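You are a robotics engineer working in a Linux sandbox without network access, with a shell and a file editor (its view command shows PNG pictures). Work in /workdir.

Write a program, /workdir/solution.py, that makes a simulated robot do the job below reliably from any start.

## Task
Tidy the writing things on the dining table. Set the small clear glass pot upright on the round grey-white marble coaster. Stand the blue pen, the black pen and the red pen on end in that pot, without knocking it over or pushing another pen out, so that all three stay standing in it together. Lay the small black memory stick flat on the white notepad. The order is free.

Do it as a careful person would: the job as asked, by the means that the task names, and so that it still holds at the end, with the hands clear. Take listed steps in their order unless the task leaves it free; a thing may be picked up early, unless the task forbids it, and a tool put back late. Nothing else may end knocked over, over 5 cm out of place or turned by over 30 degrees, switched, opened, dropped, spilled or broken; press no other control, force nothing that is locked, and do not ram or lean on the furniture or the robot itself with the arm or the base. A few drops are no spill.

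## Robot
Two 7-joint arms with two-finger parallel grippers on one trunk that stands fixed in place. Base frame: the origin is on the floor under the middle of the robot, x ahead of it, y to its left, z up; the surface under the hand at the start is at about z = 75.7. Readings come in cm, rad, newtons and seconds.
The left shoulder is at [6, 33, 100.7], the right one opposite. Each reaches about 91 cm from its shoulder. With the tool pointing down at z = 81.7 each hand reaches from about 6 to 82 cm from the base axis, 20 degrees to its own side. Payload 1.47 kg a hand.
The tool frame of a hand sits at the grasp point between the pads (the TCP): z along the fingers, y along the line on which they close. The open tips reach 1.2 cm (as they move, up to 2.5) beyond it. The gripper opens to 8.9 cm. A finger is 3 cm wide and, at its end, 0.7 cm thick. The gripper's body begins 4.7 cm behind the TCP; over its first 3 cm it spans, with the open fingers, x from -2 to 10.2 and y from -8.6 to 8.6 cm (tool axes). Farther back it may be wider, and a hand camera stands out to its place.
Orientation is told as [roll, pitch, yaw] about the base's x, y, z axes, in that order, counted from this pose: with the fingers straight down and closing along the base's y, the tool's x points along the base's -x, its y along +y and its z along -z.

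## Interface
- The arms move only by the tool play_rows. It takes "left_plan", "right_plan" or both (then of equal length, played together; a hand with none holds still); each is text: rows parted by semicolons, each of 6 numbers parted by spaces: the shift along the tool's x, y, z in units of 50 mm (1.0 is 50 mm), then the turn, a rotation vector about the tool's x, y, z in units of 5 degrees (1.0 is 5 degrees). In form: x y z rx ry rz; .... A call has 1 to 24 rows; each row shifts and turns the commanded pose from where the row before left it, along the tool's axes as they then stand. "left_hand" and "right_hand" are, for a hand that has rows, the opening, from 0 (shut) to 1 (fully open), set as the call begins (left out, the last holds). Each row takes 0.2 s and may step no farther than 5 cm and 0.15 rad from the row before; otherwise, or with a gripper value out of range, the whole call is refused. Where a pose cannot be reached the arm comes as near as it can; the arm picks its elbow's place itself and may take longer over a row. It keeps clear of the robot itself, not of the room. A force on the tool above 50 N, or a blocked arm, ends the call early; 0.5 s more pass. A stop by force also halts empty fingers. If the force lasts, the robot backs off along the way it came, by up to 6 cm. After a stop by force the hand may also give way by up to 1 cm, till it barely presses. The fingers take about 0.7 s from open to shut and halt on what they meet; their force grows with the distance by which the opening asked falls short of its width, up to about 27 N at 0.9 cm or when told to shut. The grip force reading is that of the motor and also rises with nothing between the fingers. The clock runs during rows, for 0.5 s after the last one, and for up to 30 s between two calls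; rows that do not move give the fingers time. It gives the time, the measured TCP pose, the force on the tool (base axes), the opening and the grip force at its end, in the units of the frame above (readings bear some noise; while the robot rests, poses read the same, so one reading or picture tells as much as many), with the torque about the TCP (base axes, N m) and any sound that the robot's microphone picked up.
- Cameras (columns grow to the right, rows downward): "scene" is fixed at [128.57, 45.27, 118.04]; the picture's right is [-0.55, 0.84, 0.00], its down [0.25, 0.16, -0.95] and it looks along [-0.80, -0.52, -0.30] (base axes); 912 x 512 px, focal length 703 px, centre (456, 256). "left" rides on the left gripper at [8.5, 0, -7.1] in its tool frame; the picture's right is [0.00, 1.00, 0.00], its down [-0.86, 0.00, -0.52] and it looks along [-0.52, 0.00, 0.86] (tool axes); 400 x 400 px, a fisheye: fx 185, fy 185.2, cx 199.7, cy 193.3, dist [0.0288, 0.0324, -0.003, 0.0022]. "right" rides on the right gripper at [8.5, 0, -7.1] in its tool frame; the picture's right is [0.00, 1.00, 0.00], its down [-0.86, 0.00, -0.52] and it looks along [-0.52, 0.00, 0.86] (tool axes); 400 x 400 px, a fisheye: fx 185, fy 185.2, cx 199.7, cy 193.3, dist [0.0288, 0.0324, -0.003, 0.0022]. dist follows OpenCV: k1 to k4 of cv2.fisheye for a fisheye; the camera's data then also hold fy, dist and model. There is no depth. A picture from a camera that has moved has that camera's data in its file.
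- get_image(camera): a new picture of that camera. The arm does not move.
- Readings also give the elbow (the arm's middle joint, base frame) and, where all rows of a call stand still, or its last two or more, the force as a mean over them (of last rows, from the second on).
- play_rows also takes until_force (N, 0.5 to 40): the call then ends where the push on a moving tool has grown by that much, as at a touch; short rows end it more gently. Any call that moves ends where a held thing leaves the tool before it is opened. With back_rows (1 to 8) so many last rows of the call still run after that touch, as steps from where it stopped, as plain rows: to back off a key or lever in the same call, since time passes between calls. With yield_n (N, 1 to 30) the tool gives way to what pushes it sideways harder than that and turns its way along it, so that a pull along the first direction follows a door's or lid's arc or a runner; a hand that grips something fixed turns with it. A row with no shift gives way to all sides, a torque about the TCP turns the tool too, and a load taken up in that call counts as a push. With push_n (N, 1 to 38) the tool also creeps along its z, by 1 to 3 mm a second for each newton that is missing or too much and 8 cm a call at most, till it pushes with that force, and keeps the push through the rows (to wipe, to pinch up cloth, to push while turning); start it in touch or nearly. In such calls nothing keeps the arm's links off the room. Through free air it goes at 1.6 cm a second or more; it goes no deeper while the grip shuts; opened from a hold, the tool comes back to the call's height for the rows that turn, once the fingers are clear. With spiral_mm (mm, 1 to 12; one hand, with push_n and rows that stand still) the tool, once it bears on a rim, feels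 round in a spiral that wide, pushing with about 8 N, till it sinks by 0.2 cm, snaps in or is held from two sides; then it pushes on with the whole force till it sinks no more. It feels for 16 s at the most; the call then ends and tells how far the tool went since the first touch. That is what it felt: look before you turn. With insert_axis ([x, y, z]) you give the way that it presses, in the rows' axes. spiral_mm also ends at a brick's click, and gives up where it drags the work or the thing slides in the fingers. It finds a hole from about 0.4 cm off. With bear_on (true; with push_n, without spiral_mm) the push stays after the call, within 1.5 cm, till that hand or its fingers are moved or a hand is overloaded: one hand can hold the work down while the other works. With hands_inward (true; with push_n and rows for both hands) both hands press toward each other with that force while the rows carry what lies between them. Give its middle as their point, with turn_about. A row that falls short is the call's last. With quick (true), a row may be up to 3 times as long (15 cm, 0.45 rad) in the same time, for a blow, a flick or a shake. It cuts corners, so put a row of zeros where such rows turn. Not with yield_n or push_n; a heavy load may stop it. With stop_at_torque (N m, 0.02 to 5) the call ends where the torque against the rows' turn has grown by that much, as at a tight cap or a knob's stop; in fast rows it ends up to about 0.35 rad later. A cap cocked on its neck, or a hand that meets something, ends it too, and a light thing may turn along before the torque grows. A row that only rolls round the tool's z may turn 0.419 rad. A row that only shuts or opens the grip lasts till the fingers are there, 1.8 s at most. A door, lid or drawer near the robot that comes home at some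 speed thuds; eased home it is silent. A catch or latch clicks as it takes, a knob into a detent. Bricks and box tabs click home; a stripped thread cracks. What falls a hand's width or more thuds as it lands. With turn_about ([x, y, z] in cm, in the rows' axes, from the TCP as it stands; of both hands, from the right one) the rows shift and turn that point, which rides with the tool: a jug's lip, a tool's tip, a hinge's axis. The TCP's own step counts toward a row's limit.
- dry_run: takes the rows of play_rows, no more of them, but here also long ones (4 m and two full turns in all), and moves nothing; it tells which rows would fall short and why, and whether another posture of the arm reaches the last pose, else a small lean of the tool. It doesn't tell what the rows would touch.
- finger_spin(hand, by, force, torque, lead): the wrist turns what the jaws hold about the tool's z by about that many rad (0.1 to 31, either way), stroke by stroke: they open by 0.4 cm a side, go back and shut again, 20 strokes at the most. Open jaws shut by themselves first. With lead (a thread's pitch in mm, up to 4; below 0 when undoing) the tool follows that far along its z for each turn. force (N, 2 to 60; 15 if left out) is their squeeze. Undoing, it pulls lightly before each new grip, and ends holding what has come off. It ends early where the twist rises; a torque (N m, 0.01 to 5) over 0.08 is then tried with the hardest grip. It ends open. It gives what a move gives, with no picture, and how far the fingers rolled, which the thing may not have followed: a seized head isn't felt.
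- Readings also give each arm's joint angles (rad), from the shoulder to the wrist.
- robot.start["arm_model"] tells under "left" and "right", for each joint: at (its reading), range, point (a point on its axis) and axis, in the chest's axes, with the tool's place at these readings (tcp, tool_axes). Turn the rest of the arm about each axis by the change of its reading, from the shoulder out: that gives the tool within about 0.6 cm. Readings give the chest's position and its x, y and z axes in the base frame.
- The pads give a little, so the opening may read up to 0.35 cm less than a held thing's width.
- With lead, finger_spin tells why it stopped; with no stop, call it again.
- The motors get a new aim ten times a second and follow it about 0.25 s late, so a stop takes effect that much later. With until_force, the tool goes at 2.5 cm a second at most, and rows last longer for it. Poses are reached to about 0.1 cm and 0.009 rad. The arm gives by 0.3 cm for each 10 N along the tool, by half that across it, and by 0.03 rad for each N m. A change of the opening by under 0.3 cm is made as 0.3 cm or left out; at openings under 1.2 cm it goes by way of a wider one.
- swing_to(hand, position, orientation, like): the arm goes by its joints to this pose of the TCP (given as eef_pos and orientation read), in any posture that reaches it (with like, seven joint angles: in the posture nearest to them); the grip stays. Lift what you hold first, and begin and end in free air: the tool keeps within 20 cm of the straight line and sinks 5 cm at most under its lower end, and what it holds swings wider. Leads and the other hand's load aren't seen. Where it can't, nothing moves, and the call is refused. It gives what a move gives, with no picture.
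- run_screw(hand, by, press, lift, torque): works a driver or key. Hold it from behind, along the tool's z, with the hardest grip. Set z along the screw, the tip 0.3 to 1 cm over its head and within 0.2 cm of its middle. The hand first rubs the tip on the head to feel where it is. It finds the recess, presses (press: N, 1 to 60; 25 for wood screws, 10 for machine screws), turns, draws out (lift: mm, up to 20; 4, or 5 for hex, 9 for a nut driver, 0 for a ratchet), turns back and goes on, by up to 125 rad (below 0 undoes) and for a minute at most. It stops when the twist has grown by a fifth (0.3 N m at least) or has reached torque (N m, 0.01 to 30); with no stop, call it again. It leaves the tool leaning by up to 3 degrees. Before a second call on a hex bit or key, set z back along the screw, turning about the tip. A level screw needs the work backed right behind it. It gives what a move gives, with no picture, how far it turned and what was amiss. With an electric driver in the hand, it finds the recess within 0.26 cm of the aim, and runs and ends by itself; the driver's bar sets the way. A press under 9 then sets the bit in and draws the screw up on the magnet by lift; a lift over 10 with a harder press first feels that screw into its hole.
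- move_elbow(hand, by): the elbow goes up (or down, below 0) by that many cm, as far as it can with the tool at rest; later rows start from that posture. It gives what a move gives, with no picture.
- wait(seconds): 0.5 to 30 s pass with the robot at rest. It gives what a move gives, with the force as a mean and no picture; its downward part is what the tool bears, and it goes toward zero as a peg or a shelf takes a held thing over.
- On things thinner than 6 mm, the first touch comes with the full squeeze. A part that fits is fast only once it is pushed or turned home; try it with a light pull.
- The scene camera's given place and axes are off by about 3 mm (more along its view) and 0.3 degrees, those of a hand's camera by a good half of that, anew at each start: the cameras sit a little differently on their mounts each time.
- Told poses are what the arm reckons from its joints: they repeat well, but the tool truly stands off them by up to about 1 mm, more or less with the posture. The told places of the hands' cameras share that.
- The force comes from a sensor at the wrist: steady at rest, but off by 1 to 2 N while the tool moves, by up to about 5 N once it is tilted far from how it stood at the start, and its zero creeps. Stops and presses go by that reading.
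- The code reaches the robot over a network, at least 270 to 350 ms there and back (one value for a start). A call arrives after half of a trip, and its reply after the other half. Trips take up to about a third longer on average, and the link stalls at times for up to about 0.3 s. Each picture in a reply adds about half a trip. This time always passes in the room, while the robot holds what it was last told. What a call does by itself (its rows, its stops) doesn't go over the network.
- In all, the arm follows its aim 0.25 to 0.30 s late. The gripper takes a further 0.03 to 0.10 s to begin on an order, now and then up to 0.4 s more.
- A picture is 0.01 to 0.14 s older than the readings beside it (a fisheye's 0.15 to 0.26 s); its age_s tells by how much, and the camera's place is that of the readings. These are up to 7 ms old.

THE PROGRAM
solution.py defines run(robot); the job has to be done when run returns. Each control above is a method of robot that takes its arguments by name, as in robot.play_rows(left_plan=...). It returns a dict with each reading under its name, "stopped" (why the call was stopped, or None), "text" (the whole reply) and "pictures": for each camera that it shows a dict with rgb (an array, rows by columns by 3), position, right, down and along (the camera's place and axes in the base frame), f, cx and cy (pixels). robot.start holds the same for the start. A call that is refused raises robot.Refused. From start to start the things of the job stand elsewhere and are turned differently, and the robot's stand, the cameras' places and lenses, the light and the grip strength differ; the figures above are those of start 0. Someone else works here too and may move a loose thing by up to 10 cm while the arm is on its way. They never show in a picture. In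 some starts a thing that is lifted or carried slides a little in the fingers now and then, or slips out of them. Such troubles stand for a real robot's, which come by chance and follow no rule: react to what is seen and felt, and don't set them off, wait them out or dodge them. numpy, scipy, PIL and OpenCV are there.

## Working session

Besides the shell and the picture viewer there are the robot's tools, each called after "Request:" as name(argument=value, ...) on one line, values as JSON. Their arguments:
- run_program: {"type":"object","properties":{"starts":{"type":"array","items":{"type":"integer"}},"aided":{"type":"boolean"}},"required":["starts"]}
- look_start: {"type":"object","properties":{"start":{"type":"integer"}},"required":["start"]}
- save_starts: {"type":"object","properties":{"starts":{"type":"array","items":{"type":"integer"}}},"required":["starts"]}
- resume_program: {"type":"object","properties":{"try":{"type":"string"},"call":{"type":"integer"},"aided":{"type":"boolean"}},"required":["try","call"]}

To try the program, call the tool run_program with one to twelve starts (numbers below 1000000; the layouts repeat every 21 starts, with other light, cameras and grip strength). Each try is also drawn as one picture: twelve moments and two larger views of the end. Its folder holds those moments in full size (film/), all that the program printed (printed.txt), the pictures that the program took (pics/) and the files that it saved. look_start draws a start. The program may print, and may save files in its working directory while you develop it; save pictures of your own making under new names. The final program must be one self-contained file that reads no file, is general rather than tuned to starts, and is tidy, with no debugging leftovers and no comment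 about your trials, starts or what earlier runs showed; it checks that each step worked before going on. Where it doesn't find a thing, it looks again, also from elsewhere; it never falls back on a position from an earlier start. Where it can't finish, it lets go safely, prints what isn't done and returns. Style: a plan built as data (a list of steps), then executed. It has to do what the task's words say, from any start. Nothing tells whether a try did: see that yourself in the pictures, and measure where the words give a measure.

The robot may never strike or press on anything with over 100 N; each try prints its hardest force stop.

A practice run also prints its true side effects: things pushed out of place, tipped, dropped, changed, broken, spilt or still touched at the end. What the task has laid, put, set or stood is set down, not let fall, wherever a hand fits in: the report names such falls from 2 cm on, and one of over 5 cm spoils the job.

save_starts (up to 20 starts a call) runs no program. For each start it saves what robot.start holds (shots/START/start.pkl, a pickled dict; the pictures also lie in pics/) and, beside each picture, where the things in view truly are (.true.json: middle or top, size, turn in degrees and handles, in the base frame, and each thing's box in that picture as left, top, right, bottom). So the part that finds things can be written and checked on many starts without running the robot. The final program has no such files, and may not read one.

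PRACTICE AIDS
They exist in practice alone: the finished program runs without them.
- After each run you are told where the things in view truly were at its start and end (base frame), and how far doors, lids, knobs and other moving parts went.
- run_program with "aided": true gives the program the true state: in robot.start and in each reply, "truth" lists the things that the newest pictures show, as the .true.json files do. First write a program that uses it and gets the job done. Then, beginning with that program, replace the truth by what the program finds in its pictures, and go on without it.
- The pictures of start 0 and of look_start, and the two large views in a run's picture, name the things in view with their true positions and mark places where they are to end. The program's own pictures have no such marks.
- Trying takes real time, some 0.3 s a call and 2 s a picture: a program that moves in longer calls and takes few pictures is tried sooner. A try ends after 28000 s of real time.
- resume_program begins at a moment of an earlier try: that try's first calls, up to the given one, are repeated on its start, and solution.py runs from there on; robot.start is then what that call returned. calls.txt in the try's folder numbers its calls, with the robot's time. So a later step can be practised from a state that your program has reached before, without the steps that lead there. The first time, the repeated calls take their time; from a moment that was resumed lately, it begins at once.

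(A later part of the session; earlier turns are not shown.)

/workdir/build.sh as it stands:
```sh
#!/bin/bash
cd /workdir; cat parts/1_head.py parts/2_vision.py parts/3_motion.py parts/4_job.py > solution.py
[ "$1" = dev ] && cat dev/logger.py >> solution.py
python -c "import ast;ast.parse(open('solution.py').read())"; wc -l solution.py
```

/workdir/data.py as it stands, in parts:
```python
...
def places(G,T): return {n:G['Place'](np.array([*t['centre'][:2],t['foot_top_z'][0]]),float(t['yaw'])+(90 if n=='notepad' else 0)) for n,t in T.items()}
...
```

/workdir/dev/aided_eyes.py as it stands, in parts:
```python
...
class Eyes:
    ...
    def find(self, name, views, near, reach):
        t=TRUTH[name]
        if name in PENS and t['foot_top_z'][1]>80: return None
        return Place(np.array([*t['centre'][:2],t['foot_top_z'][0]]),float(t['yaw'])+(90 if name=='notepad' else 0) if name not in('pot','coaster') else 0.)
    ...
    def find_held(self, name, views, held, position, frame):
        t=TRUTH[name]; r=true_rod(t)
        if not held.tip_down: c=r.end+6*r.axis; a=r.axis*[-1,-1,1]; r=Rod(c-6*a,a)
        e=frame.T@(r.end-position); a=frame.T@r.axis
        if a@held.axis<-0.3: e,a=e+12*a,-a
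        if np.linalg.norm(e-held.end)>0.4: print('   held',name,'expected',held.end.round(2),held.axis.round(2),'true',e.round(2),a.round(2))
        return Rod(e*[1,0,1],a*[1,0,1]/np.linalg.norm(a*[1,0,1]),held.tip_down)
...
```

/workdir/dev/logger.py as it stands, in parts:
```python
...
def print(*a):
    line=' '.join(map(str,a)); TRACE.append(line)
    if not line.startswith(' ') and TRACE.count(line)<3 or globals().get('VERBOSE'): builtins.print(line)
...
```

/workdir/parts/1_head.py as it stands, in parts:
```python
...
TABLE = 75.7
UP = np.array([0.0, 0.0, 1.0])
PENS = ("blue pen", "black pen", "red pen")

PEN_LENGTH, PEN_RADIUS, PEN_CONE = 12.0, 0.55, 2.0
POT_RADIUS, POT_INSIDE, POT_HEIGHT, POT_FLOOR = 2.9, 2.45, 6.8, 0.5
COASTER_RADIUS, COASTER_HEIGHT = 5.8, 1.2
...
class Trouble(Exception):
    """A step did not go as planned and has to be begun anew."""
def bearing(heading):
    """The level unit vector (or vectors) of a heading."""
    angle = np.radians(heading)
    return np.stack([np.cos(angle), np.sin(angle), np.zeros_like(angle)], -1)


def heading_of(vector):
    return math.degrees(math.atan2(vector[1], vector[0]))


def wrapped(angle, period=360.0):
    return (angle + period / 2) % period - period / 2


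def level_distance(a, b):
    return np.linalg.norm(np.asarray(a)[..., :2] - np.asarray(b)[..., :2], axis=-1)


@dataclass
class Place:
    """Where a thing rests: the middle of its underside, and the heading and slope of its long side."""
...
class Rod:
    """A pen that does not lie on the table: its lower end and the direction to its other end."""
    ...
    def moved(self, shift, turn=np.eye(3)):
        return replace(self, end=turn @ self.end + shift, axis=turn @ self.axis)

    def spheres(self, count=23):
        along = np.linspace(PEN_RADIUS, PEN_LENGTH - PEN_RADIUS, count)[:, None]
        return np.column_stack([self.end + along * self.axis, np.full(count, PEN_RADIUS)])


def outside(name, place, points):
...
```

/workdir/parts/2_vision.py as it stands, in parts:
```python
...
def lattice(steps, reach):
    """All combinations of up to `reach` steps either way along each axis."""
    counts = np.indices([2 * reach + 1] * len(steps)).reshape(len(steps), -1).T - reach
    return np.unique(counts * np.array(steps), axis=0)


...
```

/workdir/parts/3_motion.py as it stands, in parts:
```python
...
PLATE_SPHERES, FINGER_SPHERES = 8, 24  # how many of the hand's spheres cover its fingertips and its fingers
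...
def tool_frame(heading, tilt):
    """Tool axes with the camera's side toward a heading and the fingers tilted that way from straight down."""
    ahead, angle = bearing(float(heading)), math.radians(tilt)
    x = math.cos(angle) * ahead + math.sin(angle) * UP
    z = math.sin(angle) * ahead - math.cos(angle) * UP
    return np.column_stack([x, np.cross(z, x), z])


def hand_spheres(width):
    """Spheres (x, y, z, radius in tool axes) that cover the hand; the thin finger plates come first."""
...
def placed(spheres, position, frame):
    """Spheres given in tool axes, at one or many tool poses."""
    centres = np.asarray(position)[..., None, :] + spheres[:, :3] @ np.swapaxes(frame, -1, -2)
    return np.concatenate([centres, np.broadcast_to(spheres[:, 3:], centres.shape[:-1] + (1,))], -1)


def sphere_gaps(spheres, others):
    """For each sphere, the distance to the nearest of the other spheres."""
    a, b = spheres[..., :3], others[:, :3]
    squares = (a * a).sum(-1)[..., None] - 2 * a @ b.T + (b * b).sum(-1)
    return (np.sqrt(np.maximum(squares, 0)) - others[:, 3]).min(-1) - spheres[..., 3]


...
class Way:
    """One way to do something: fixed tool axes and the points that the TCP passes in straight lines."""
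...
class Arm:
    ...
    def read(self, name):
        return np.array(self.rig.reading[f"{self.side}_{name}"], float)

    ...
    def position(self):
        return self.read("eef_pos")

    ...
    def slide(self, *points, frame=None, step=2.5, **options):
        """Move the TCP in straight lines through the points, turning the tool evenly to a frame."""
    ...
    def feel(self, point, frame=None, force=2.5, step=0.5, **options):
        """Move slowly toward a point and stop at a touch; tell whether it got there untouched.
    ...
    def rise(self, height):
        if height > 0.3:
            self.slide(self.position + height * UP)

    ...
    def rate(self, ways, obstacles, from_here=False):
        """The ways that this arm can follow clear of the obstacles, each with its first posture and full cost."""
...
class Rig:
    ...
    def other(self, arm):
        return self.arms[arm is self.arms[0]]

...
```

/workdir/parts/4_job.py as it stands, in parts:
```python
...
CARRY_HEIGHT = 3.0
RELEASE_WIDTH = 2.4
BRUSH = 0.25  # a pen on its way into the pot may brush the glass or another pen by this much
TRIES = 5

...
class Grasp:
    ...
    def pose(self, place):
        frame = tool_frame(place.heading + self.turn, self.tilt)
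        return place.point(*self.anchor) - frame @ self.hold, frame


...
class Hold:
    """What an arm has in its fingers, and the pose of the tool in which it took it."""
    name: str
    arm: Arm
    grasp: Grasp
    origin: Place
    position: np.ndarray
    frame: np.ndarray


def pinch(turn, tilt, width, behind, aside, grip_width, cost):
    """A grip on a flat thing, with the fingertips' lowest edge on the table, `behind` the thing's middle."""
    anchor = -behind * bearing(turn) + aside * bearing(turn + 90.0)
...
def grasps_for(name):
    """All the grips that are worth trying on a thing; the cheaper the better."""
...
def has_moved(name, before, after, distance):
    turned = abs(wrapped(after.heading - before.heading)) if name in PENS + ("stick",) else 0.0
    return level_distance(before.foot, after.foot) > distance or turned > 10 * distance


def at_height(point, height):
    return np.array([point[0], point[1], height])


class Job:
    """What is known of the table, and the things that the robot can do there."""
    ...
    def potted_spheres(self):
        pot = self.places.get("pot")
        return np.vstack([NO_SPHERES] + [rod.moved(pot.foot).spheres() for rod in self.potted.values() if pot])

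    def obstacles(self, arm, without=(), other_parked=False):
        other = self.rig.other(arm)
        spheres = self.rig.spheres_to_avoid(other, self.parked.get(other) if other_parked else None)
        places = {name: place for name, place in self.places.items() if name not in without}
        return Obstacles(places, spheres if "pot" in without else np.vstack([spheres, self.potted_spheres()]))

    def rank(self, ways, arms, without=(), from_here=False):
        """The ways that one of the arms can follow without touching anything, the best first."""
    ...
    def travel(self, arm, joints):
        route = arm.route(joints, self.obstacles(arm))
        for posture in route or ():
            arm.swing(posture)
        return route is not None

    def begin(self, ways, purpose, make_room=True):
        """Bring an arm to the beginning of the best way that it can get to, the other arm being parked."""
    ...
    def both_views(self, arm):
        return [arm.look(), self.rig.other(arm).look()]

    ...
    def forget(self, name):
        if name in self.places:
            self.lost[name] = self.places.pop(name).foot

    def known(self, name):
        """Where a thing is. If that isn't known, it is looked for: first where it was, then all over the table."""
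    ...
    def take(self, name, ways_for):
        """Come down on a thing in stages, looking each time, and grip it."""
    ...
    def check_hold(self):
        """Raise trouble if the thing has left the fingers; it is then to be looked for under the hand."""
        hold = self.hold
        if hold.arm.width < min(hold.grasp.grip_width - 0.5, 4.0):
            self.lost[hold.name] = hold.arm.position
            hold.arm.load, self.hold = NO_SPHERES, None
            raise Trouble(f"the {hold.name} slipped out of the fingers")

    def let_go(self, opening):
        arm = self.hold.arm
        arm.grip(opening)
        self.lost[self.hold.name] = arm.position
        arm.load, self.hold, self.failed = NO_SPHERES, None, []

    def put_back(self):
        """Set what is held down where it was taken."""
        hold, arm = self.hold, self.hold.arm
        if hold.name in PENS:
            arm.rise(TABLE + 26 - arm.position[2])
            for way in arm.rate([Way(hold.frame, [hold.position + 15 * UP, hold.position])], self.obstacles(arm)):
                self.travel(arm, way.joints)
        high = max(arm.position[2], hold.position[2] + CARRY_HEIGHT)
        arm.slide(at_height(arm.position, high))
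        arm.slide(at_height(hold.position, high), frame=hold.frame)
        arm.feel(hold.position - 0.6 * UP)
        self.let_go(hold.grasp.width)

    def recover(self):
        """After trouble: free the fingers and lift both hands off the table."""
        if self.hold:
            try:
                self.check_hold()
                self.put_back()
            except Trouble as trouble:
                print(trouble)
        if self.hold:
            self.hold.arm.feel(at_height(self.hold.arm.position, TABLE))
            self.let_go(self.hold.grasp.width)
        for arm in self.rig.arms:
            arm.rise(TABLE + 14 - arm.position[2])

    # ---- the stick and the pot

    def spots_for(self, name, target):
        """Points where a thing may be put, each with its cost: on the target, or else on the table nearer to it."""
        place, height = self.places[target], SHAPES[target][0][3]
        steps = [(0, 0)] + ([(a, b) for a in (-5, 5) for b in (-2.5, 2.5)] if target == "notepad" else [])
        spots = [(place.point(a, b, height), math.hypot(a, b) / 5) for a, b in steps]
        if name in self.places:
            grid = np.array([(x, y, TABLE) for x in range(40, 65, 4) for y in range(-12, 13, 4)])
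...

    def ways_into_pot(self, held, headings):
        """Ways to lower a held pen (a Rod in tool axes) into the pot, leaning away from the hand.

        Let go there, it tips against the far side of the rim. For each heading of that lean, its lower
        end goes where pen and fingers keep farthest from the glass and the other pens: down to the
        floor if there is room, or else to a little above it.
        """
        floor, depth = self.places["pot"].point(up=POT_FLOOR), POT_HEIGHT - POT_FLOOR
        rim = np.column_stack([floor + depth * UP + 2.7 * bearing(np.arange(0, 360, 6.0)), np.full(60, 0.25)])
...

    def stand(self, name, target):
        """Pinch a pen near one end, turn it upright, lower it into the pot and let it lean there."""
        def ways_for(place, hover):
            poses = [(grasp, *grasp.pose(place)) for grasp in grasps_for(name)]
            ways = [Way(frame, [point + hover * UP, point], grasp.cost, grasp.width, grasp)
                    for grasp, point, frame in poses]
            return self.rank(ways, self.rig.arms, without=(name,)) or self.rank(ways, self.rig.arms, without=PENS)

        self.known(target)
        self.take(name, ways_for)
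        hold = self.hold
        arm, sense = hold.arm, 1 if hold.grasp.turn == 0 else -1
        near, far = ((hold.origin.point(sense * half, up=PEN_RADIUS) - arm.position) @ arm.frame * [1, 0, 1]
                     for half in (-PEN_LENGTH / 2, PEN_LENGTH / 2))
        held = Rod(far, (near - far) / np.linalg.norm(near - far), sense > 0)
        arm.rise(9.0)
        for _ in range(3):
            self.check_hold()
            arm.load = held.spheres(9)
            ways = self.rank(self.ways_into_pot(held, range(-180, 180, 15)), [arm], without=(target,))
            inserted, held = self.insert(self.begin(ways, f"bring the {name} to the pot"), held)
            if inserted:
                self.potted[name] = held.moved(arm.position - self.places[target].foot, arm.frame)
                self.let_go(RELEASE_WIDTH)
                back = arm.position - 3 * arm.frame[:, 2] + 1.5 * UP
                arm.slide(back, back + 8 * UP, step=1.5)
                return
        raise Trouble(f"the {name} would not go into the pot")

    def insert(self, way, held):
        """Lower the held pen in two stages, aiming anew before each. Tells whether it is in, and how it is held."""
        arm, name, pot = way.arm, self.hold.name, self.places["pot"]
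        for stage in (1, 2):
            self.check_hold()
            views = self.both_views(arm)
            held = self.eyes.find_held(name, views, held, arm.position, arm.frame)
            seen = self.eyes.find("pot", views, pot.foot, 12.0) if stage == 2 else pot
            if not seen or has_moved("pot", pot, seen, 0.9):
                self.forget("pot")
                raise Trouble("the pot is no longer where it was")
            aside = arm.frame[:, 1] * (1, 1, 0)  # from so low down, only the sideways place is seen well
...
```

```bash
cd /workdir && grep -n -B62 -A12 "would not go" runs/013_start44/trace.txt | cut -c1-220
```

```text
180-  #105 t233.9 r slide<feel<take:red<stand:red [36.26, -4.42, 83.32] w3.01 F[-0.4, -0.4, 0.1]
181-  #106 pic39 right look<take:red<stand:red
182-      ~ likeliest red pen ([32.39, -2.35, 75.7], 151.2, 0.0) [1.53, 1.53, 0.91, 0.77] 
183-  #107 t237.8 r slide<feel<take:red<stand:red [36.28, -4.53, 80.6] w3.01 F[-0.3, -0.2, -0.1]
184-  #108 pic40 right look<take:red<stand:red
185-      ~ likeliest red pen ([32.36, -2.31, 75.7], 151.4, 0.0) [1.55, 1.55, 1.01, 0.92] 
186-  #109 t241.7 r slide<feel<close_on<take:red<stand:red [36.23, -4.41, 78.42] w3.01 F[-0.2, -0.9, 0.6] STOP stopped in row 6 (right hand): the force on the tool changed by as much as was asked; the commanded pose now 
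187-  #110 t243.2 r grip<close_on<take:red<stand:red [36.22, -4.4, 78.44] w1.12 F[-0.4, -0.5, 0.6]
188-  #111 t244.9 r slide<rise<stand:red [36.23, -4.43, 87.43] w1.12 F[0.1, -0.3, -0.1]
189-        * ('pen', 2) [32.3, -2.3, 85.2] 151.0 0 [84.7, 85.8]  in tool [4.01 0.   2.97]
190-  #112 t249.7 r swing<travel<begin<stand:red [58.2, 6.61, 100.85] w1.08 F[-0.4, -0.3, -0.5] dq 0.00 q [0.82, 0.27, 0.01, 1.94, -1.73, 0.78, -1.0]
191-        * ('pen', 2) [59.6, 6.6, 96.1] 179.0 80 [90.1, 102.1]  in tool [ 3.99 -0.03  2.94]
192-  #113 pic41 right look<both_views<insert<stand:red
193-  #114 pic42 left look<both_views<insert<stand:red
194-      ~ find_held red pen ([9.97, 0.0, 4.18], [-0.98, 0.0, -0.19], True) [1.56] 
195-   red pen right [ 0.   10.   -0.06  0.  ]
196-  #115 t254.2 r slide<feel<insert<stand:red [57.31, 6.63, 95.85] w1.08 F[-0.2, -0.2, -0.2]
197-        * ('pen', 2) [58.6, 6.6, 91.0] -179.0 79 [85.0, 97.0]  in tool [ 4.06 -0.01  2.96]
198-  #116 pic43 right look<both_views<insert<stand:red
199-  #117 pic44 left look<both_views<insert<stand:red
200-      ~ find_held red pen ([9.99, 0.0, 3.99], [-0.98, 0.0, -0.17], True) [1.52] 
201-      ~ likeliest pot ([56.84, 8.34, 76.9], 0.0, 0.0) [0.61, 0.61, 0.16, 0.16] 
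202-   red pen right [ 0.   10.   -0.06  0.  ]
203-  #118 t259.4 r slide<feel<insert<stand:red [56.69, 6.63, 92.47] w1.08 F[-0.2, -0.2, -0.2] STOP stopped in row 14 (right hand): the force on the tool changed by as much as was asked; the commanded pose now 
204-        * ('pen', 2) [58.0, 6.6, 87.7] -179.0 79 [81.7, 93.7]  in tool [ 4.   -0.02  2.91]
205-  #119 t260.6 r slide<feel<insert<stand:red [56.74, 6.57, 92.52] w1.08 F[-0.2, -0.2, -0.3] STOP stopped in row 2 (right hand): the force on the tool changed by as much as was asked; the commanded pose now l
206-  #120 t263.3 r slide<insert<stand:red [58.28, 6.58, 100.81] w1.08 F[-0.5, -0.4, -0.4]
207-        * ('pen', 2) [59.6, 6.5, 96.0] -179.0 79 [90.0, 102.0]  in tool [ 4.04 -0.06  2.93]
208-  #121 t265.9 r swing<travel<begin<stand:red [58.23, 6.52, 100.97] w1.08 F[-0.1, -0.2, -0.3] dq 0.02 q [0.82, 0.27, 0.01, 1.94, -1.72, 0.78, -1.0]
209-  #122 pic45 right look<both_views<insert<stand:red
210-  #123 pic46 left look<both_views<insert<stand:red
211-      ~ find_held red pen ([9.95, 0.0, 4.12], [-0.98, 0.0, -0.19], True) [1.62] 
212-   red pen right [ 0.   10.   -0.06  0.  ]
213-  #124 t270.4 r slide<feel<insert<stand:red [57.24, 6.57, 95.77] w1.08 F[-0.2, -0.3, -0.1]
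214-        * ('pen', 2) [58.6, 6.5, 91.0] -179.0 79 [85.0, 97.0]  in tool [ 3.99 -0.05  2.94]
215-  #125 pic47 right look<both_views<insert<stand:red
216-  #126 pic48 left look<both_views<insert<stand:red
217-      ~ find_held red pen ([9.99, 0.0, 4.03], [-0.98, 0.0, -0.18], True) [1.52] 
218-      ~ likeliest pot ([56.86, 8.33, 76.9], 0.0, 0.0) [0.61, 0.61, 0.15, 0.15] 
219-   red pen right [ 0.   10.   -0.06  0.  ]
220-  #127 t275.3 r slide<feel<insert<stand:red [56.8, 6.53, 92.53] w1.08 F[-0.3, -0.4, 0.4] STOP stopped in row 13 (right hand): the force on the tool changed by as much as was asked; the commanded pose now 
221-        * ('pen', 2) [58.1, 6.5, 87.7] -179.0 79 [81.7, 93.7]  in tool [ 4.07 -0.01  2.91]
222-  #128 t276.6 r slide<feel<insert<stand:red [56.8, 6.53, 92.53] w1.08 F[-0.3, -0.3, 0.3] STOP stopped in row 2 (right hand): the force on the tool changed by as much as was asked; the commanded pose now l
223-  #129 t279.3 r slide<insert<stand:red [58.29, 6.51, 100.98] w1.08 F[-0.3, -0.3, -0.4]
224-        * ('pen', 2) [59.6, 6.5, 96.2] -179.0 79 [90.2, 102.2]  in tool [ 4.02 -0.    2.9 ]
225-  #130 t282.1 r swing<travel<begin<stand:red [58.21, 6.56, 101.03] w1.08 F[-0.1, -0.4, -0.5] dq 0.03 q [0.82, 0.27, 0.01, 1.94, -1.72, 0.77, -1.01]
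226-  #131 pic49 right look<both_views<insert<stand:red
227-  #132 pic50 left look<both_views<insert<stand:red
228-      ~ find_held red pen ([9.95, 0.0, 4.18], [-0.98, 0.0, -0.19], True) [1.64] 
229-   red pen right [ 0.   10.   -0.06  0.  ]
230-  #133 t286.5 r slide<feel<insert<stand:red [57.34, 6.5, 95.76] w1.08 F[-0.3, -0.3, -0.3]
231-        * ('pen', 2) [58.6, 6.5, 90.9] 179.0 79 [85.0, 96.9]  in tool [ 4.09 -0.01  2.91]
232-  #134 pic51 right look<both_views<insert<stand:red
233-  #135 pic52 left look<both_views<insert<stand:red
234-      ~ find_held red pen ([9.96, 0.0, 3.99], [-0.98, 0.0, -0.17], True) [1.55] 
235-      ~ likeliest pot ([56.84, 8.33, 76.9], 0.0, 0.0) [0.61, 0.61, 0.17, 0.16] 
236-   red pen right [ 0.   10.   -0.06  0.  ]
237-  #136 t291.5 r slide<feel<insert<stand:red [56.71, 6.54, 92.53] w1.08 F[-0.4, -0.2, 0.5] STOP stopped in row 13 (right hand): the force on the tool changed by as much as was asked; the commanded pose now 
238-        * ('pen', 2) [58.0, 6.5, 87.7] -179.0 79 [81.7, 93.7]  in tool [ 4.07 -0.03  2.9 ]
239-  #137 t292.8 r slide<feel<insert<stand:red [56.72, 6.52, 92.53] w1.08 F[-0.4, -0.3, 0.1] STOP stopped in row 2 (right hand): the force on the tool changed by as much as was asked; the commanded pose now l
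240-  #138 t295.4 r slide<insert<stand:red [58.24, 6.55, 101.02] w1.08 F[-0.2, -0.2, -0.4]
241-        * ('pen', 2) [59.6, 6.5, 96.2] -179.0 79 [90.2, 102.2]  in tool [ 4.04 -0.04  2.96]
242:the red pen would not go into the pot
243-  #139 t296.6 r slide<rise<put_back<recover [58.24, 6.59, 101.67] w1.08 F[-0.2, -0.4, -0.4]
244-        * ('pen', 2) [59.6, 6.5, 96.9] -179.0 79 [90.9, 102.9]  in tool [ 3.99 -0.08  2.94]
245-  #140 t299.8 r swing<travel<put_back<recover [36.17, -4.38, 93.45] w1.08 F[0.0, -0.5, -0.3] dq 0.07 q [0.68, -0.09, 0.0, 2.23, 0.18, 1.07, -2.06]
246-        * ('pen', 2) [32.2, -2.3, 91.2] 152.0 0 [90.7, 91.8]  in tool [ 4.02 -0.06  3.  ]
247-  #141 t300.9 r slide<put_back<recover [36.21, -4.39, 93.44] w1.08 F[0.0, -0.4, -0.2]
248-  #142 t301.9 r slide<put_back<recover [36.21, -4.39, 93.44] w1.08 F[-0.1, -0.4, -0.3]
249-  #143 t307.7 r slide<feel<put_back<recover [36.3, -4.41, 81.72] w1.08 F[-0.2, -0.3, 0.0]
250-        * ('pen', 2) [32.4, -2.3, 79.5] 152.0 0 [79.0, 80.1]  in tool [ 3.98 -0.    2.95]
251-  #144 t310.2 r slide<feel<put_back<recover [36.34, -4.5, 78.47] w1.08 F[-0.2, -0.4, 0.7] STOP stopped in row 8 (right hand): the force on the tool changed by as much as was asked; the commanded pose now l
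252-        * ('pen', 2) [32.4, -2.4, 76.3] 152.0 0 [75.7, 76.8]  in tool [ 4.02 -0.03  2.91]
253-  #145 t311.5 r grip<let_go<put_back<recover [36.33, -4.5, 78.46] w3.01 F[-0.2, -0.2, -0.1]
254-  #146 t313.4 r slide<rise<recover [36.34, -4.48, 89.67] w3.01 F[-0.2, -0.4, -0.4]
```

```bash
cd /workdir && cat ins.py | head -60; OMP_NUM_THREADS=1 python ins.py 013 2>&1 | cut -c1-220
```

```text
"""True geometry of each insertion, from the traces."""
import re, glob, sys, numpy as np
def rod(c,yaw,tilt,zz):
    h=zz[1]-zz[0]; e=np.radians(np.arange(0,85,0.25)); e=e[np.argmin(np.abs(12*np.sin(e)+1.3*np.cos(e)-h))]
    if abs(np.degrees(e)-tilt)<3 or h>11.85 and 85>tilt>70: e=np.radians(tilt)
    a=np.array([-np.cos(np.radians(yaw))*np.cos(e),-np.sin(np.radians(yaw))*np.cos(e),np.sin(e)]); up=a[0]<0
    return np.array(c),a*[-1,-1,1] if up else a,up
for f in sorted(sum((glob.glob(f'runs/{g}*/trace.txt') for g in sys.argv[1:]),[])):
    T={}; L=open(f).read().split('\n'); arm=False
    for i,l in enumerate(L):
        m=re.match(r"\s+\* \('(.*)', (\d)\) (\[.*?\]) (\S+) (\S+) (\[.*?\])",l)
        if m: T[m[1]+m[2]]=(eval(m[3]),float(m[4]),float(m[5]),eval(m[6]))
        m=re.match(r'   (\w+) pen (left|right) \[(.*)\]',l)
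        if m and 'find pot' in L[i-1] or m and f<'runs/011' and T['pen'+str(('blue','black','red').index(m[1]))][3][0]<87:
            k='pen'+str(('blue','black','red').index(m[1])); pot=np.array(T['yoghurt pot0'][0])-[0,0,2.9]; U=dict(T); j=i+2
            while re.match(r"\s+\*",L[j]):
                q=re.match(r"\s+\* \('(.*)', (\d)\) (\[.*?\]) (\S+) (\S+) (\[.*?\])",L[j]); U[q[1]+q[2]]=(eval(q[3]),float(q[4]),float(q[5]),eval(q[6])); j+=1
            c,a,up=rod(*U[k]); c=c-pot; O=[rod(*T[p]) for p in T if p.startswith('pen') and p!=k and T[p][3][1]>85]
            if not O: continue
            s=np.linspace(0,6.3,40)[:,None]; P=c+a*(s-c[2])/a[2]; o=[]
            for oc,oa,ou in O:
                d=np.linalg.norm(np.cross(P-(oc-pot),oa),axis=1); o.append(f'd{d.min():.2f}@z{s[d.argmin(),0]:.1f} y{oc[1]-pot[1]:+.1f}{"U" if ou else " "}')
            print(f[5:-10].replace('_start','s'),len(O),m[1][:3],'U' if up else ' ','plan',*[round(float(x),2) for x in m[3].split()],'| rim r%.2f'%np.hypot(*P[-1,:2]),'z3 r%.2f'%np.hypot(*P[19,:2]),'y%+.1f'%P[19,1],*o,'STOP tip %.1f'%(c[2]-6*a[2]) if 'STOP' in L[i+1] else '','shove %s'%(np.array(U['yoghurt pot0'][0])-T['yoghurt pot0'][0])[:2].round(1) if U['yoghurt pot0']!=T['yoghurt pot0'] else '')
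```

```bash
cd /workdir && sed -n 255,330p runs/013_start44/trace.txt | cut -c1-200 | grep -v "pic" | tail -42; grep -n "yoghurt" runs/013_start44/trace.txt | tail -5; sed -n 165,178p runs/013_start44/trace.txt | cut -c1-200
```

```text
  #160 t347.0 r swing<travel<begin<stand:red [57.68, 10.55, 100.95] w1.08 F[-0.1, -0.5, -0.5] dq 0.01 q [0.77, 0.28, 0.01, 1.91, -1.97, 0.53, -0.92]
        * ('pen', 2) [59.0, 10.9, 96.1] -165.0 80 [90.1, 102.1]  in tool [4.09 0.   2.95]
      ~ find_held red pen ([10.01, 0.0, 4.22], [-0.98, 0.0, -0.19], True) [1.65] 
   red pen right [15.   10.   -0.02  0.  ]
  #163 t351.4 r slide<feel<insert<stand:red [56.82, 10.32, 95.92] w1.08 F[-0.2, -0.2, -0.1]
        * ('pen', 2) [58.1, 10.6, 91.0] -164.0 79 [85.0, 97.0]  in tool [ 4.11 -0.05  3.  ]
      ~ find_held red pen ([10.08, 0.0, 4.16], [-0.98, 0.0, -0.19], True) [2.08] 
      ~ likeliest pot ([56.81, 8.26, 76.9], 0.0, 0.0) [0.64, 0.64, 0.17, 0.17] 
   red pen right [15.   10.   -0.02  0.  ]
  #166 t356.6 r slide<feel<insert<stand:red [56.44, 10.07, 92.59] w1.08 F[-0.2, -0.1, 0.4] STOP stopped in row 14 (right hand): the force on the tool changed by as much as was asked; the commanded pos
        * ('pen', 2) [57.7, 10.4, 87.7] -166.0 79 [81.7, 93.7]  in tool [ 4.11 -0.02  2.95]
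  #167 t358.0 r slide<feel<insert<stand:red [56.44, 10.06, 92.59] w1.08 F[-0.3, 0.0, 0.6] STOP stopped in row 2 (right hand): the force on the tool changed by as much as was asked; the commanded pose 
  #168 t360.7 r slide<insert<stand:red [57.82, 10.4, 100.91] w1.08 F[-0.3, -0.3, -0.5]
        * ('pen', 2) [59.1, 10.7, 96.0] -166.0 79 [90.0, 102.0]  in tool [ 4.12 -0.06  2.97]
  #169 t363.2 r swing<travel<begin<stand:red [57.79, 10.41, 101.09] w1.08 F[-0.2, -0.2, -0.5] dq 0.02 q [0.77, 0.28, 0.01, 1.91, -1.95, 0.52, -0.95]
      ~ find_held red pen ([10.35, 0.0, 4.35], [-0.98, 0.0, -0.2], True) [2.17] 
   red pen right [15.   10.   -0.02  0.  ]
  #172 t367.4 r slide<feel<insert<stand:red [56.91, 10.19, 96.26] w1.08 F[-0.2, -0.3, -0.5]
        * ('pen', 2) [58.2, 10.5, 91.4] -165.0 79 [85.4, 97.4]  in tool [ 4.05 -0.03  2.99]
      ~ find_held red pen ([10.34, 0.0, 4.1], [-0.98, 0.0, -0.18], True) [2.13] 
      ~ likeliest pot ([56.83, 8.27, 76.9], 0.0, 0.0) [0.64, 0.64, 0.17, 0.17] 
   red pen right [15.   10.   -0.02  0.  ]
  #175 t374.2 r slide<feel<insert<stand:red [55.84, 9.86, 90.13] w1.08 F[-0.3, -0.3, -0.2]
        * ('pen', 2) [57.1, 10.2, 85.3] -163.0 79 [79.3, 91.3]  in tool [4.05 0.02 2.93]
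  #176 t377.6 r slide<feel<insert<stand:red [55.62, 9.78, 88.1] w1.08 F[-0.3, -0.4, 0.4] STOP stopped in row 11 (right hand): the force on the tool changed by as much as was asked; the commanded pose 
        * ('pen', 2) [56.9, 10.1, 83.2] -163.0 79 [77.3, 89.2]  in tool [ 4.11 -0.01  2.97]
  #177 t378.9 r grip<let_go<stand:red [55.61, 9.77, 88.09] w2.42 F[-0.4, -0.3, -0.2]
        * ('pen', 2) [57.1, 10.0, 83.1] -173.0 71 [77.2, 89.0]  in tool [ 4.13 -0.15  3.17]
  #178 t381.6 r slide<stand:red [52.9, 8.95, 98.68] w2.42 F[-0.3, -0.2, -0.4]
  #179 t385.3 r swing<travel<begin<look_down_on<inspect:pot [53.28, 2.48, 89.99] w2.42 F[-0.6, -0.3, -0.4] dq 0.01 q [0.57, 0.34, 0.05, 1.86, 0.1, 0.75, -0.49]
      ~ likeliest coaster ([56.7, 8.37, 75.7], 0.0, 0.0) [0.54, 0.54, 0.19, 0.19] 
      ~ likeliest pot ([56.86, 8.42, 76.9], 0.0, 0.0) [0.69, 0.69, 0.16, 0.14] 
      ~ find_potted blue pen ([54.55, 8.33, 77.4], [0.47, 0.11, 0.87], True) [38.22, 7.6] 
      ~ find_potted black pen ([54.74, 7.54, 77.4], [0.44, 0.07, 0.9], True) [13.68, 3.27] 
      ~ find_potted red pen ([55.04, 9.8, 77.4], [0.37, 0.06, 0.93], True) [18.87, -2.16] 
  #181 t389.4 r swing<travel<begin<look_down_on<inspect:stick [56.31, -27.29, 90.03] w2.42 F[-0.2, -0.6, -0.4] dq 0.01 q [0.07, 0.09, 0.02, 2.2, 0.14, 0.67, -0.54]
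      ~ likeliest notepad ([62.47, -23.8, 75.7], 144.9, 0.0) [1.04, 1.03, 0.93, 0.44] 
      ~ likeliest stick ([62.39, -23.6, 76.5], 271.4, 0.0) [1.4, 1.39, 1.21, 0.97] 
  #183 t393.7 r swing<travel<begin<park [52.03, -32.97, 103.75] w2.42 F[-0.3, -0.3, -0.2] dq 0.20 q [-0.35, 0.07, -0.01, 1.88, 0.72, 1.53, 1.05]
  #184 t395.4 r grip<park [52.0, -32.94, 103.71] w8.89 F[-0.3, -0.5, -0.4]
All done.
cpu 80.018429416
67:        * ('yoghurt pot', 0) [33.3, 27.1, 82.1] -2.0 0 [78.7, 85.5]  in tool [ 0.12 -0.02  1.33]
71:        * ('yoghurt pot', 0) [44.2, 18.4, 82.1] -2.0 0 [78.7, 85.6]  in tool [0.16 0.01 1.36]
75:        * ('yoghurt pot', 0) [51.5, 12.5, 82.2] -2.0 0 [78.8, 85.6]  in tool [ 0.18 -0.06  1.31]
79:        * ('yoghurt pot', 0) [56.8, 8.4, 82.2] -2.0 0 [78.8, 85.6]  in tool [0.16 0.02 1.31]
86:        * ('yoghurt pot', 0) [56.8, 8.3, 80.3] -2.0 0 [76.9, 83.7]  in tool [ 0.16 -0.04  1.32]
  #98 t217.2 r slide<feel<insert<stand:black [55.93, 6.82, 88.13] w1.08 F[-0.1, -0.3, 0.4] STOP stopped in row 10 (right hand): the force on the tool changed by as much as was asked; the commanded pos
        * ('pen', 1) [57.3, 6.8, 83.3] 179.0 79 [77.3, 89.2]  in tool [ 4.04 -0.04  2.97]
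  #99 t218.5 r grip<let_go<stand:black [55.93, 6.81, 88.11] w2.42 F[-0.3, -0.2, -0.3]
        * ('pen', 0) [57.6, 8.9, 82.6] -172.0 59 [77.1, 88.0]  in tool [4.58 2.07 3.5 ]
        * ('pen', 1) [57.9, 7.7, 82.6] -172.0 61 [77.1, 88.1]  in tool [4.47 0.87 3.78]
  #100 t221.2 r slide<stand:black [53.03, 6.85, 98.66] w2.42 F[-0.4, -0.4, -0.3]
  #101 t224.6 r swing<travel<begin<look_down_on<inspect:pot [53.29, 2.22, 89.99] w2.42 F[-0.3, -0.4, -0.2] dq 0.05 q [0.57, 0.34, 0.05, 1.87, 0.1, 0.75, -0.5]
  #102 pic37 right look<look_down_on<inspect:pot
      ~ likeliest coaster ([56.65, 8.29, 75.7], 0.0, 0.0) [0.59, 0.59, 0.26, 0.25] 
      ~ likeliest pot ([56.79, 8.39, 76.9], 0.0, 0.0) [0.78, 0.78, 0.15, 0.15] 
      ~ find_potted blue pen ([54.52, 8.73, 77.4], [0.52, 0.06, 0.85], True) [51.96, 20.22] 
      ~ find_potted black pen ([54.64, 7.58, 77.4], [0.53, 0.06, 0.84], True) [34.09, 5.18] 
  #103 t229.4 r swing<travel<begin<take:red<stand:red [36.23, -4.38, 87.36] w2.42 F[-0.2, -0.5, 0.0] dq 0.09 q [0.67, 0.0, 0.02, 2.32, 0.2, 0.9, -2.11]
  #104 pic38 right look<take:red<stand:red
```

```bash
cd /workdir && cp -r parts parts_013 && python - <<'EOF'
import re
p='parts/1_head.py'; s=open(p).read()
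s=s.replace('''        along = np.linspace(PEN_RADIUS, PEN_LENGTH - PEN_RADIUS, count)[:, None]
        return np.column_stack([self.end + along * self.axis, np.full(count, PEN_RADIUS)])
''','''        along = np.linspace(PEN_RADIUS, PEN_LENGTH - PEN_RADIUS, count)
        on_cone = (along if self.tip_down else along[::-1]) < PEN_CONE
        return np.column_stack([self.end + np.outer(along, self.axis), np.where(on_cone, CONE_RADIUS, PEN_RADIUS)])
''')
s=s.replace('''PEN_LENGTH, PEN_RADIUS, PEN_CONE = 12.0, 0.55, 2.0
''','''PEN_LENGTH, PEN_RADIUS, PEN_CONE, CONE_RADIUS = 12.0, 0.55, 2.0, 0.33
''')
s=s.rstrip('\n')+'\n\n'
open(p,'w').write(s)

p='parts/4_job.py'; s=open(p).read()
s=s.replace('''    position: np.ndarray
    frame: np.ndarray


def pinch''','''    position: np.ndarray
    frame: np.ndarray
    rod: Rod = None  # how a pen lies in the fingers, in tool axes


def pinch''')
a=s.index('    def put_back(self):'); b=s.index('    # ---- the stick and the pot')
s=s[:a]+'''    def put_back(self):
        """Set what is held down where it was taken."""
        hold, arm = self.hold, self.hold.arm
        if hold.rod:
            arm.rise(TABLE + 26 - arm.position[2])
            for way in arm.rate([Way(hold.frame, [hold.position + 15 * UP, hold.position])], self.obstacles(arm)):
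                self.travel(arm, way.joints)
        arm.rise(hold.position[2] + CARRY_HEIGHT - arm.position[2])
        arm.slide(at_height(hold.position, arm.position[2]), frame=hold.frame)
        self.put_down()

    def put_down(self):
        """Set what is held down on whatever is below it."""
        self.check_hold()
        self.hold.arm.feel(at_height(self.hold.arm.position, TABLE))
        self.let_go(self.hold.grasp.width)

    def recover(self):
        """After trouble: free the fingers and lift both hands off the table."""
        for way_out in (self.check_hold, self.put_back, self.put_down):
            try:
                if self.hold:
                    way_out()
            except Trouble as trouble:
                print(trouble)
        for arm in self.rig.arms:
            arm.rise(TABLE + 14 - arm.position[2])

'''+s[b:]
a=s.index('    def ways_into_pot('); b=s.index('@dataclass\nclass Step')
s=s[:a]+'''    def stand(self, name, target):
        """Pinch a pen near one end, turn it upright, lower it into the pot and let it lean there."""
        def ways_for(place, hover):
            poses = [(grasp, *grasp.pose(place)) for grasp in grasps_for(name)]
            ways = [Way(frame, [point + hover * UP, point], grasp.cost, grasp.width, grasp)
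                    for grasp, point, frame in poses]
            return self.rank(ways, self.rig.arms, without=(name,)) or self.rank(ways, self.rig.arms, without=PENS)

        self.known(target)
        self.take(name, ways_for)
        hold, arm = self.hold, self.hold.arm
        sense = 1 if hold.grasp.turn == 0 else -1
        near, far = ((hold.origin.point(sense * half, up=PEN_RADIUS) - arm.position) @ arm.frame * [1, 0, 1]
                     for half in (-PEN_LENGTH / 2, PEN_LENGTH / 2))
        hold.rod = Rod(far, (near - far) / np.linalg.norm(near - far), sense > 0)
        arm.rise(9.0)
        for _ in range(3):
            self.check_hold()
            arm.load = hold.rod.spheres(9)
            ways = self.rank(self.ways_into_pot(LEANS), [arm], without=(target,))
            way = self.begin(ways, f"bring the {name} to the pot")
            if self.insert(way):
                self.potted[name] = self.pen_in_hand().moved(-self.places[target].foot)
                self.let_go(RELEASE_WIDTH)
                back = arm.position - 3 * arm.frame[:, 2] + 1.5 * UP
                arm.slide(back, back + 8 * UP, step=1.5)
                return
            self.failed.append(way)
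            axis = self.pen_in_hand().axis
            arm.slide(arm.position + axis * max((way.points[0] - arm.position) @ axis, 0.0), step=1.0)
        raise Trouble(f"the {name} would not go into the pot")

    def pen_in_hand(self):
        self.check_hold()
        return self.hold.rod.moved(self.hold.arm.position, self.hold.arm.frame)

    def ways_into_pot(self, leans):
        """Ways to lower the held pen into the pot, one for each lean (heading and angle) away from the hand.

        Let go there, the pen tips against the far side of the rim. Its lower end goes where pen and
        fingers keep farthest from the glass and the other pens: down to the floor if there is room,
        or else to a little above it.
        """
        rod, floor, depth = self.hold.rod, self.places["pot"].point(up=POT_FLOOR), POT_HEIGHT - POT_FLOOR
        rim = np.column_stack([floor + depth * UP + 2.7 * bearing(np.arange(0, 360, 6.0)), np.full(60, 0.2)])
        others = np.vstack([rim, self.potted_spheres()]) + (0, 0, 0, BARREL_CORNER)
        fingers = hand_spheres(RELEASE_WIDTH)[:FINGER_SPHERES]
        tilt_in_hand = math.degrees(math.atan2(-rod.axis[2], -rod.axis[0]))
        spots = np.array([(a, b) for a, b in lattice((0.25, 0.1), 21) if math.hypot(a, b) < 2.2 and a < 0.3])
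        shortfalls, ways = np.arange(4) * 0.5, []
        for heading, angle in leans:
            frame = tool_frame(heading + 180, angle + tilt_in_hand - 90)
            axis = frame @ rod.axis
            tcps = floor + spots @ [bearing(heading), bearing(heading + 90.0)] - frame @ rod.end
            pen = placed(rod.spheres(), tcps, frame)
            to_wall = np.where(pen[..., 2] < floor[2] + depth, POT_INSIDE - level_distance(pen, floor) - pen[..., 3], 9)
            to_fingers = sphere_gaps(placed(fingers, tcps[:, None] + np.outer((0, 2, 4), axis), frame), others)
            gaps = np.minimum(np.minimum(to_wall, sphere_gaps(pen, others)), to_fingers.min((1, 2))[:, None])
            room = np.stack([gaps[:, first:].min(1) for first in range(len(shortfalls))], 1)
            worth = np.minimum(room, 0.8) - 0.12 * shortfalls - 0.05 * spots[:, :1] - 0.03 * np.abs(spots[:, 1:])
            best, short = np.unravel_index(worth.argmax(), worth.shape)
            if room[best, short] > -BRUSH:
                spread = sum(abs(wrapped(heading - heading_of(other.axis))) for other in self.potted.values())
                cost = -6 * worth[best, short] + (spread / 200 if self.potted else abs(wrapped(heading)) / 60)
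                points = [tcps[best] + along * axis for along in (13.0, depth + 1.5, shortfalls[short])]
                ways.append(Way(frame, points, cost, RELEASE_WIDTH, (heading, angle)))
        return ways

    def insert(self, way):
        """Lower the held pen to just above the rim, then into the pot, aiming anew each time; tell whether it is in."""
        aim = self.line_up(way, pot_in_sight=False)
        if not aim or not way.arm.feel(aim.points[1], aim.frame, force=2.0):
            return False
        aim = self.line_up(way, pot_in_sight=True)
        return bool(aim) and self.lower(aim)

    def line_up(self, way, pot_in_sight):
        """Look at pen and pot and bring the pen in line; returns the way as it now has to be, or None."""
        hold, arm, pot = self.hold, way.arm, self.places["pot"]
        self.check_hold()
        views = self.both_views(arm)
        hold.rod = self.eyes.find_held(hold.name, views, hold.rod, arm.position, arm.frame)
        if pot_in_sight:
            seen = self.eyes.find("pot", views, pot.foot, 12.0)
            if not seen or has_moved("pot", pot, seen, 0.9):
                self.forget("pot")
                raise Trouble("the pot is no longer where it was")
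            aside = arm.frame[:, 1] * (1, 1, 0)  # from so low down, only the sideways place is seen well
            self.places["pot"] = Place(pot.foot + aside * ((seen.foot - pot.foot) @ aside))
        aims = self.rank(self.ways_into_pot([way.detail]), [arm], without=("pot",), from_here=True)
        if not aims or np.linalg.norm(aims[0].frame - arm.frame) > 0.35:
            return None
        aim = aims[0]
        axis, (_, over, end) = aim.frame @ hold.rod.axis, aim.points
        in_line = end + axis * max((arm.position - end) @ axis, (over - end) @ axis)
        if np.linalg.norm(in_line - arm.position) > 0.3:
            arm.slide(in_line, frame=aim.frame, step=1.0)
        return aim

    def lower(self, aim):
        """Lower the pen by touch. If it catches on the rim, ease it inward; if on another pen, outward."""
        arm, end, pot = aim.arm, aim.points[2], self.places["pot"]
        for _ in range(3):
            axis = aim.frame @ self.hold.rod.axis
            if arm.feel(end + 1.5 * axis, aim.frame, force=1.5, step=0.3):
                arm.feel(end - 0.5 * axis, force=1.5, step=0.2)
            pen = self.pen_in_hand()
            height = pen.end[2] - pot.foot[2]
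            if height < POT_FLOOR + 2.0:
                return True
            on_rim = height + PEN_CONE * pen.tip_down > POT_HEIGHT - 0.7
            ease = bearing(heading_of(pot.foot - pen.end)) * (0.18 if on_rim else -0.12)
            arm.slide(arm.position + 0.4 * axis + ease)
            end = end + ease
        return False


'''+s[b:]
s=s.replace('''BRUSH = 0.25  # a pen on its way into the pot may brush the glass or another pen by this much
''','''LEANS = [(heading, angle) for heading in range(-180, 180, 15) for angle in (10.0, 18.0)]
BARREL_CORNER = 0.2  # a pen's barrel is squarish, so its corners stand out by this much
BRUSH = 0.25  # a pen on its way into the pot may brush the glass or another pen by this much
''')
open(p,'w').write(s)
EOF
cat >> dev/logger.py <<'EOF'
_lower=Job.lower
def _l(self,aim):
    pen=self.hold.rod.moved(aim.points[2]-self.places['pot'].foot,aim.frame)
    print('  ',self.hold.name,aim.arm.side,np.round([*aim.detail,aim.cost,pen.end[2]-POT_FLOOR],2)); return _lower(self,aim)
Job.lower=_l
EOF
sed -i "s/if m and 'find pot' in L\[i-1\] or/if m and ('find pot' in L[i-1] or 'likeliest pot' in L[i-1] or f>'runs\/014') or/" ins.py
./build.sh dev; OMP_NUM_THREADS=1 python ins.py 013 | cut -c1-200; cat dev/aided_eyes.py; cat mockall.sh; wc -l mock.py
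```

```text
1438 solution.py
013s44 1 bla   plan 0.0 10.0 0.27 0.0 | rim r1.47 z3 r1.40 y-1.4 d1.37@z3.2 y+0.0   
013s44 2 red   plan 0.0 10.0 -0.06 0.0 | rim r1.76 z3 r1.74 y-1.7 d2.15@z2.6 y+0.6  d0.91@z2.1 y-0.6  STOP tip 4.4 
013s44 2 red   plan 0.0 10.0 -0.06 0.0 | rim r1.89 z3 r1.83 y-1.8 d2.27@z2.7 y+0.6  d1.03@z2.3 y-0.6  STOP tip 4.4 
013s44 2 red   plan 0.0 10.0 -0.06 0.0 | rim r1.86 z3 r1.84 y-1.8 d2.25@z2.6 y+0.6  d1.01@z2.1 y-0.6  STOP tip 4.4 
013s44 2 red   plan 15.0 10.0 -0.02 0.0 | rim r1.92 z3 r1.82 y+1.8 d1.33@z3.4 y+0.6  d2.55@z2.4 y-0.6  STOP tip 4.4 
013s44 2 red   plan 15.0 10.0 -0.02 0.0 | rim r1.81 z3 r1.73 y+1.6 d1.21@z2.9 y+0.6  d2.41@z1.8 y-0.6   
013s47 1 bla   plan 0.0 10.0 0.34 0.0 | rim r1.58 z3 r1.41 y-1.4 d1.57@z4.0 y+0.2   
013s47 2 blu   plan 0.0 10.0 0.03 0.0 | rim r1.77 z3 r1.69 y+1.7 d1.30@z4.0 y+0.5  d2.48@z4.7 y-0.7   
013s48 1 bla   plan 15.0 10.0 0.46 0.0 | rim r1.70 z3 r1.49 y-1.2 d1.95@z3.4 y+0.9   
013s48 2 blu   plan 30.0 10.0 -0.02 0.0 | rim r1.64 z3 r1.56 y+1.3 d1.09@z2.9 y+0.9  d2.51@z2.3 y-0.6   
013s49 1 red   plan 0.0 10.0 0.32 0.0 | rim r1.48 z3 r1.39 y+1.4 d1.61@z3.4 y-0.2   
013s49 2 blu   plan 0.0 10.0 0.09 0.0 | rim r1.65 z3 r1.61 y-1.6 d1.38@z3.2 y-0.2  d2.65@z3.7 y+1.0   
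013s50 1 blu U plan 0.0 10.0 0.26 0.0 | rim r1.74 z3 r1.62 y-1.6 d1.71@z3.7 y+0.1   
013s50 2 red   plan 0.0 10.0 0.13 0.0 | rim r1.66 z3 r1.59 y+1.6 d1.49@z3.2 y+0.1  d2.72@z3.6 y-1.0U  
013s54 1 bla   plan 15.0 10.0 0.22 0.0 | rim r1.44 z3 r1.46 y-1.5 d1.40@z3.2 y+0.2   
013s54 2 blu   plan 30.0 10.0 0.19 0.0 | rim r1.60 z3 r1.49 y+1.3 d1.45@z2.4 y+0.2  d2.55@z1.9 y-0.8   
013s55 1 bla   plan 0.0 10.0 0.28 0.0 | rim r1.62 z3 r1.50 y-1.5 d1.60@z3.9 y+0.1   
013s55 2 red   plan 0.0 10.0 0.1 0.0 | rim r1.81 z3 r1.70 y+1.7 d1.60@z3.7 y+0.1  d2.55@z4.5 y-0.8  STOP tip 4.4 
013s55 2 red   plan 0.0 10.0 0.1 0.0 | rim r1.82 z3 r1.79 y+1.8 d1.68@z3.6 y+0.1  d2.63@z4.5 y-0.8  STOP tip 4.4 
013s55 2 red   plan 0.0 10.0 0.1 0.0 | rim r1.80 z3 r1.69 y+1.7 d1.58@z3.6 y+0.1  d2.54@z4.4 y-0.8   
013s56 1 bla   plan 15.0 10.0 0.25 0.0 | rim r1.66 z3 r1.69 y-1.7 d1.62@z2.9 y+0.3   
013s56 2 blu   plan 30.0 10.0 0.1 0.0 | rim r1.64 z3 r1.55 y+1.3 d1.21@z2.9 y+0.7  d2.46@z2.6 y-0.5   
013s57 1 red   plan -15.0 10.0 0.28 0.0 | rim r1.46 z3 r1.30 y-1.2 d1.35@z2.4 y+0.1   
013s57 2 blu   plan 0.0 10.0 0.15 0.0 | rim r1.68 z3 r1.62 y+1.6 d1.49@z3.4 y+0.1  d2.78@z3.1 y-1.2   
013s58 1 red   plan 0.0 10.0 0.28 0.0 | rim r1.45 z3 r1.29 y+1.3 d1.38@z4.0 y-0.1   
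013s58 2 bla   plan 0.0 10.0 0.13 0.0 | rim r1.63 z3 r1.64 y-1.6 d1.51@z3.2 y-0.1  d2.59@z3.1 y+1.0   
013s59 1 red   plan 0.0 10.0 0.28 0.0 | rim r1.72 z3 r1.52 y+1.5 d1.59@z4.5 y-0.1   
013s59 2 bla U plan 0.0 10.0 0.13 0.0 | rim r1.52 z3 r1.36 y-1.4 d1.25@z3.6 y-0.1  d2.57@z6.3 y+1.1   
013s60 1 blu   plan -30.0 10.0 0.28 0.0 | rim r1.68 z3 r1.54 y+1.2 d1.66@z4.4 y-0.6   
013s60 2 bla   plan -15.0 10.0 0.01 0.0 | rim r1.63 z3 r1.99 y-1.1 d1.67@z2.4 y-0.6  d2.59@z3.1 y+0.3   

# ---- development stand-in for the vision: reads the truth
class View:
    def __init__(self, picture): self.position=np.array(picture['position'])
    def hide(self, s): pass
class Mount:
    def correct(self,*a): pass
NAMES={'yoghurt pot':'pot','marble coaster':'coaster','memory stick':'stick','notepad':'notepad','fruit bowl':'bowl'}
TRUTH={}
def note_truth(reply):
    if 'truth' not in reply: return
    pens=[t for t in reply['truth'] if t['name']=='pen']
    for t in reply['truth']:
        if t['name'] in NAMES: TRUTH[NAMES[t['name']]]=t
    if len(pens)==3:
        for n,t in zip(PENS,pens): TRUTH[n]=t
def true_rod(t):
    h=t['foot_top_z'][1]-t['foot_top_z'][0]
    e=np.radians(np.arange(0,85,0.25)); e=e[np.argmin(np.abs(12*np.sin(e)+1.3*np.cos(e)-h))]
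    if abs(np.degrees(e)-t['tilt'])<3 or h>11.85 and t['tilt']>70: e=np.radians(t['tilt'])
    d=bearing(float(t['yaw']))*np.cos(e)-UP*np.sin(e)
    return Rod(np.array(t['centre'])+6*d,-d)
class Eyes:
    def __init__(self, places): self.places=places
    def note_bowl(self, views):
        t=TRUTH['stick']; p=Place(np.array([*t['centre'][:2],TABLE]),t['yaw']+90.)
        self.places['bowl']=Place(p.point(-9.3,54.7))
    def note_all(self, views):
        for n in ('stick','notepad','coaster','pot')+PENS: self.places[n]=self.find(n,views,None,None)
    def find(self, name, views, near, reach):
        t=TRUTH[name]
        if name in PENS and t['foot_top_z'][1]>80: return None
        return Place(np.array([*t['centre'][:2],t['foot_top_z'][0]]),float(t['yaw'])+(90 if name=='notepad' else 0) if name not in('pot','coaster') else 0.)
    def find_sag(self, view, foot):
        sag=foot[2]-TRUTH['pot']['foot_top_z'][0]
        if sag>0.2: print('   sag',round(sag,2))
        return sag
    def find_held(self, name, views, held, position, frame):
        t=TRUTH[name]; r=true_rod(t)
        if not held.tip_down: c=r.end+6*r.axis; a=r.axis*[-1,-1,1]; r=Rod(c-6*a,a)
        e=frame.T@(r.end-position); a=frame.T@r.axis
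        if a@held.axis<-0.3: e,a=e+12*a,-a
        if np.linalg.norm(e-held.end)>0.4: print('   held',name,'expected',held.end.round(2),held.axis.round(2),'true',e.round(2),a.round(2))
        return Rod(e*[1,0,1],a*[1,0,1]/np.linalg.norm(a*[1,0,1]),held.tip_down)
    def find_potted(self, name, views):
        r=true_rod(TRUTH[name]); f=self.places['pot'].point(up=POT_FLOOR)
        c=r.end+6*r.axis; a=r.axis*[-1,-1,1]; m=Rod(c-6*a,a)
        if level_distance(m.end+7*m.axis,f)>2.3 or level_distance(m.end,f)>2.6: pass
        elif level_distance(r.end,f)>2.6 or r.axis[0]<0<m.axis[0]: r=m
        print('   potted',name,'end',(r.end-f).round(2),'lean',round(math.degrees(math.acos(r.axis[2]))),'heading',round(heading_of(r.axis)),TRUTH[name]['tilt'],TRUTH[name]['foot_top_z'])
        return r if level_distance(r.end,f)<3.5 and r.axis[2]>0.5 else None
#!/bin/bash
# usage: mockall.sh first last
cd /workdir; a=$1; b=$2; m=$(( (a+b)/2 ))
OMP_NUM_THREADS=1 python mock.py $(seq $a $m) > /tmp/m1.txt 2>&1 &
OMP_NUM_THREADS=1 python mock.py $(seq $((m+1)) $b) > /tmp/m2.txt 2>&1; wait
cat /tmp/m1.txt /tmp/m2.txt | sed 's/np.float64//g; s/\(\.[0-9][0-9]\)[0-9]*/\1/g; s/ pen//g' | cut -c1-${3:-330}
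89 mock.py
```

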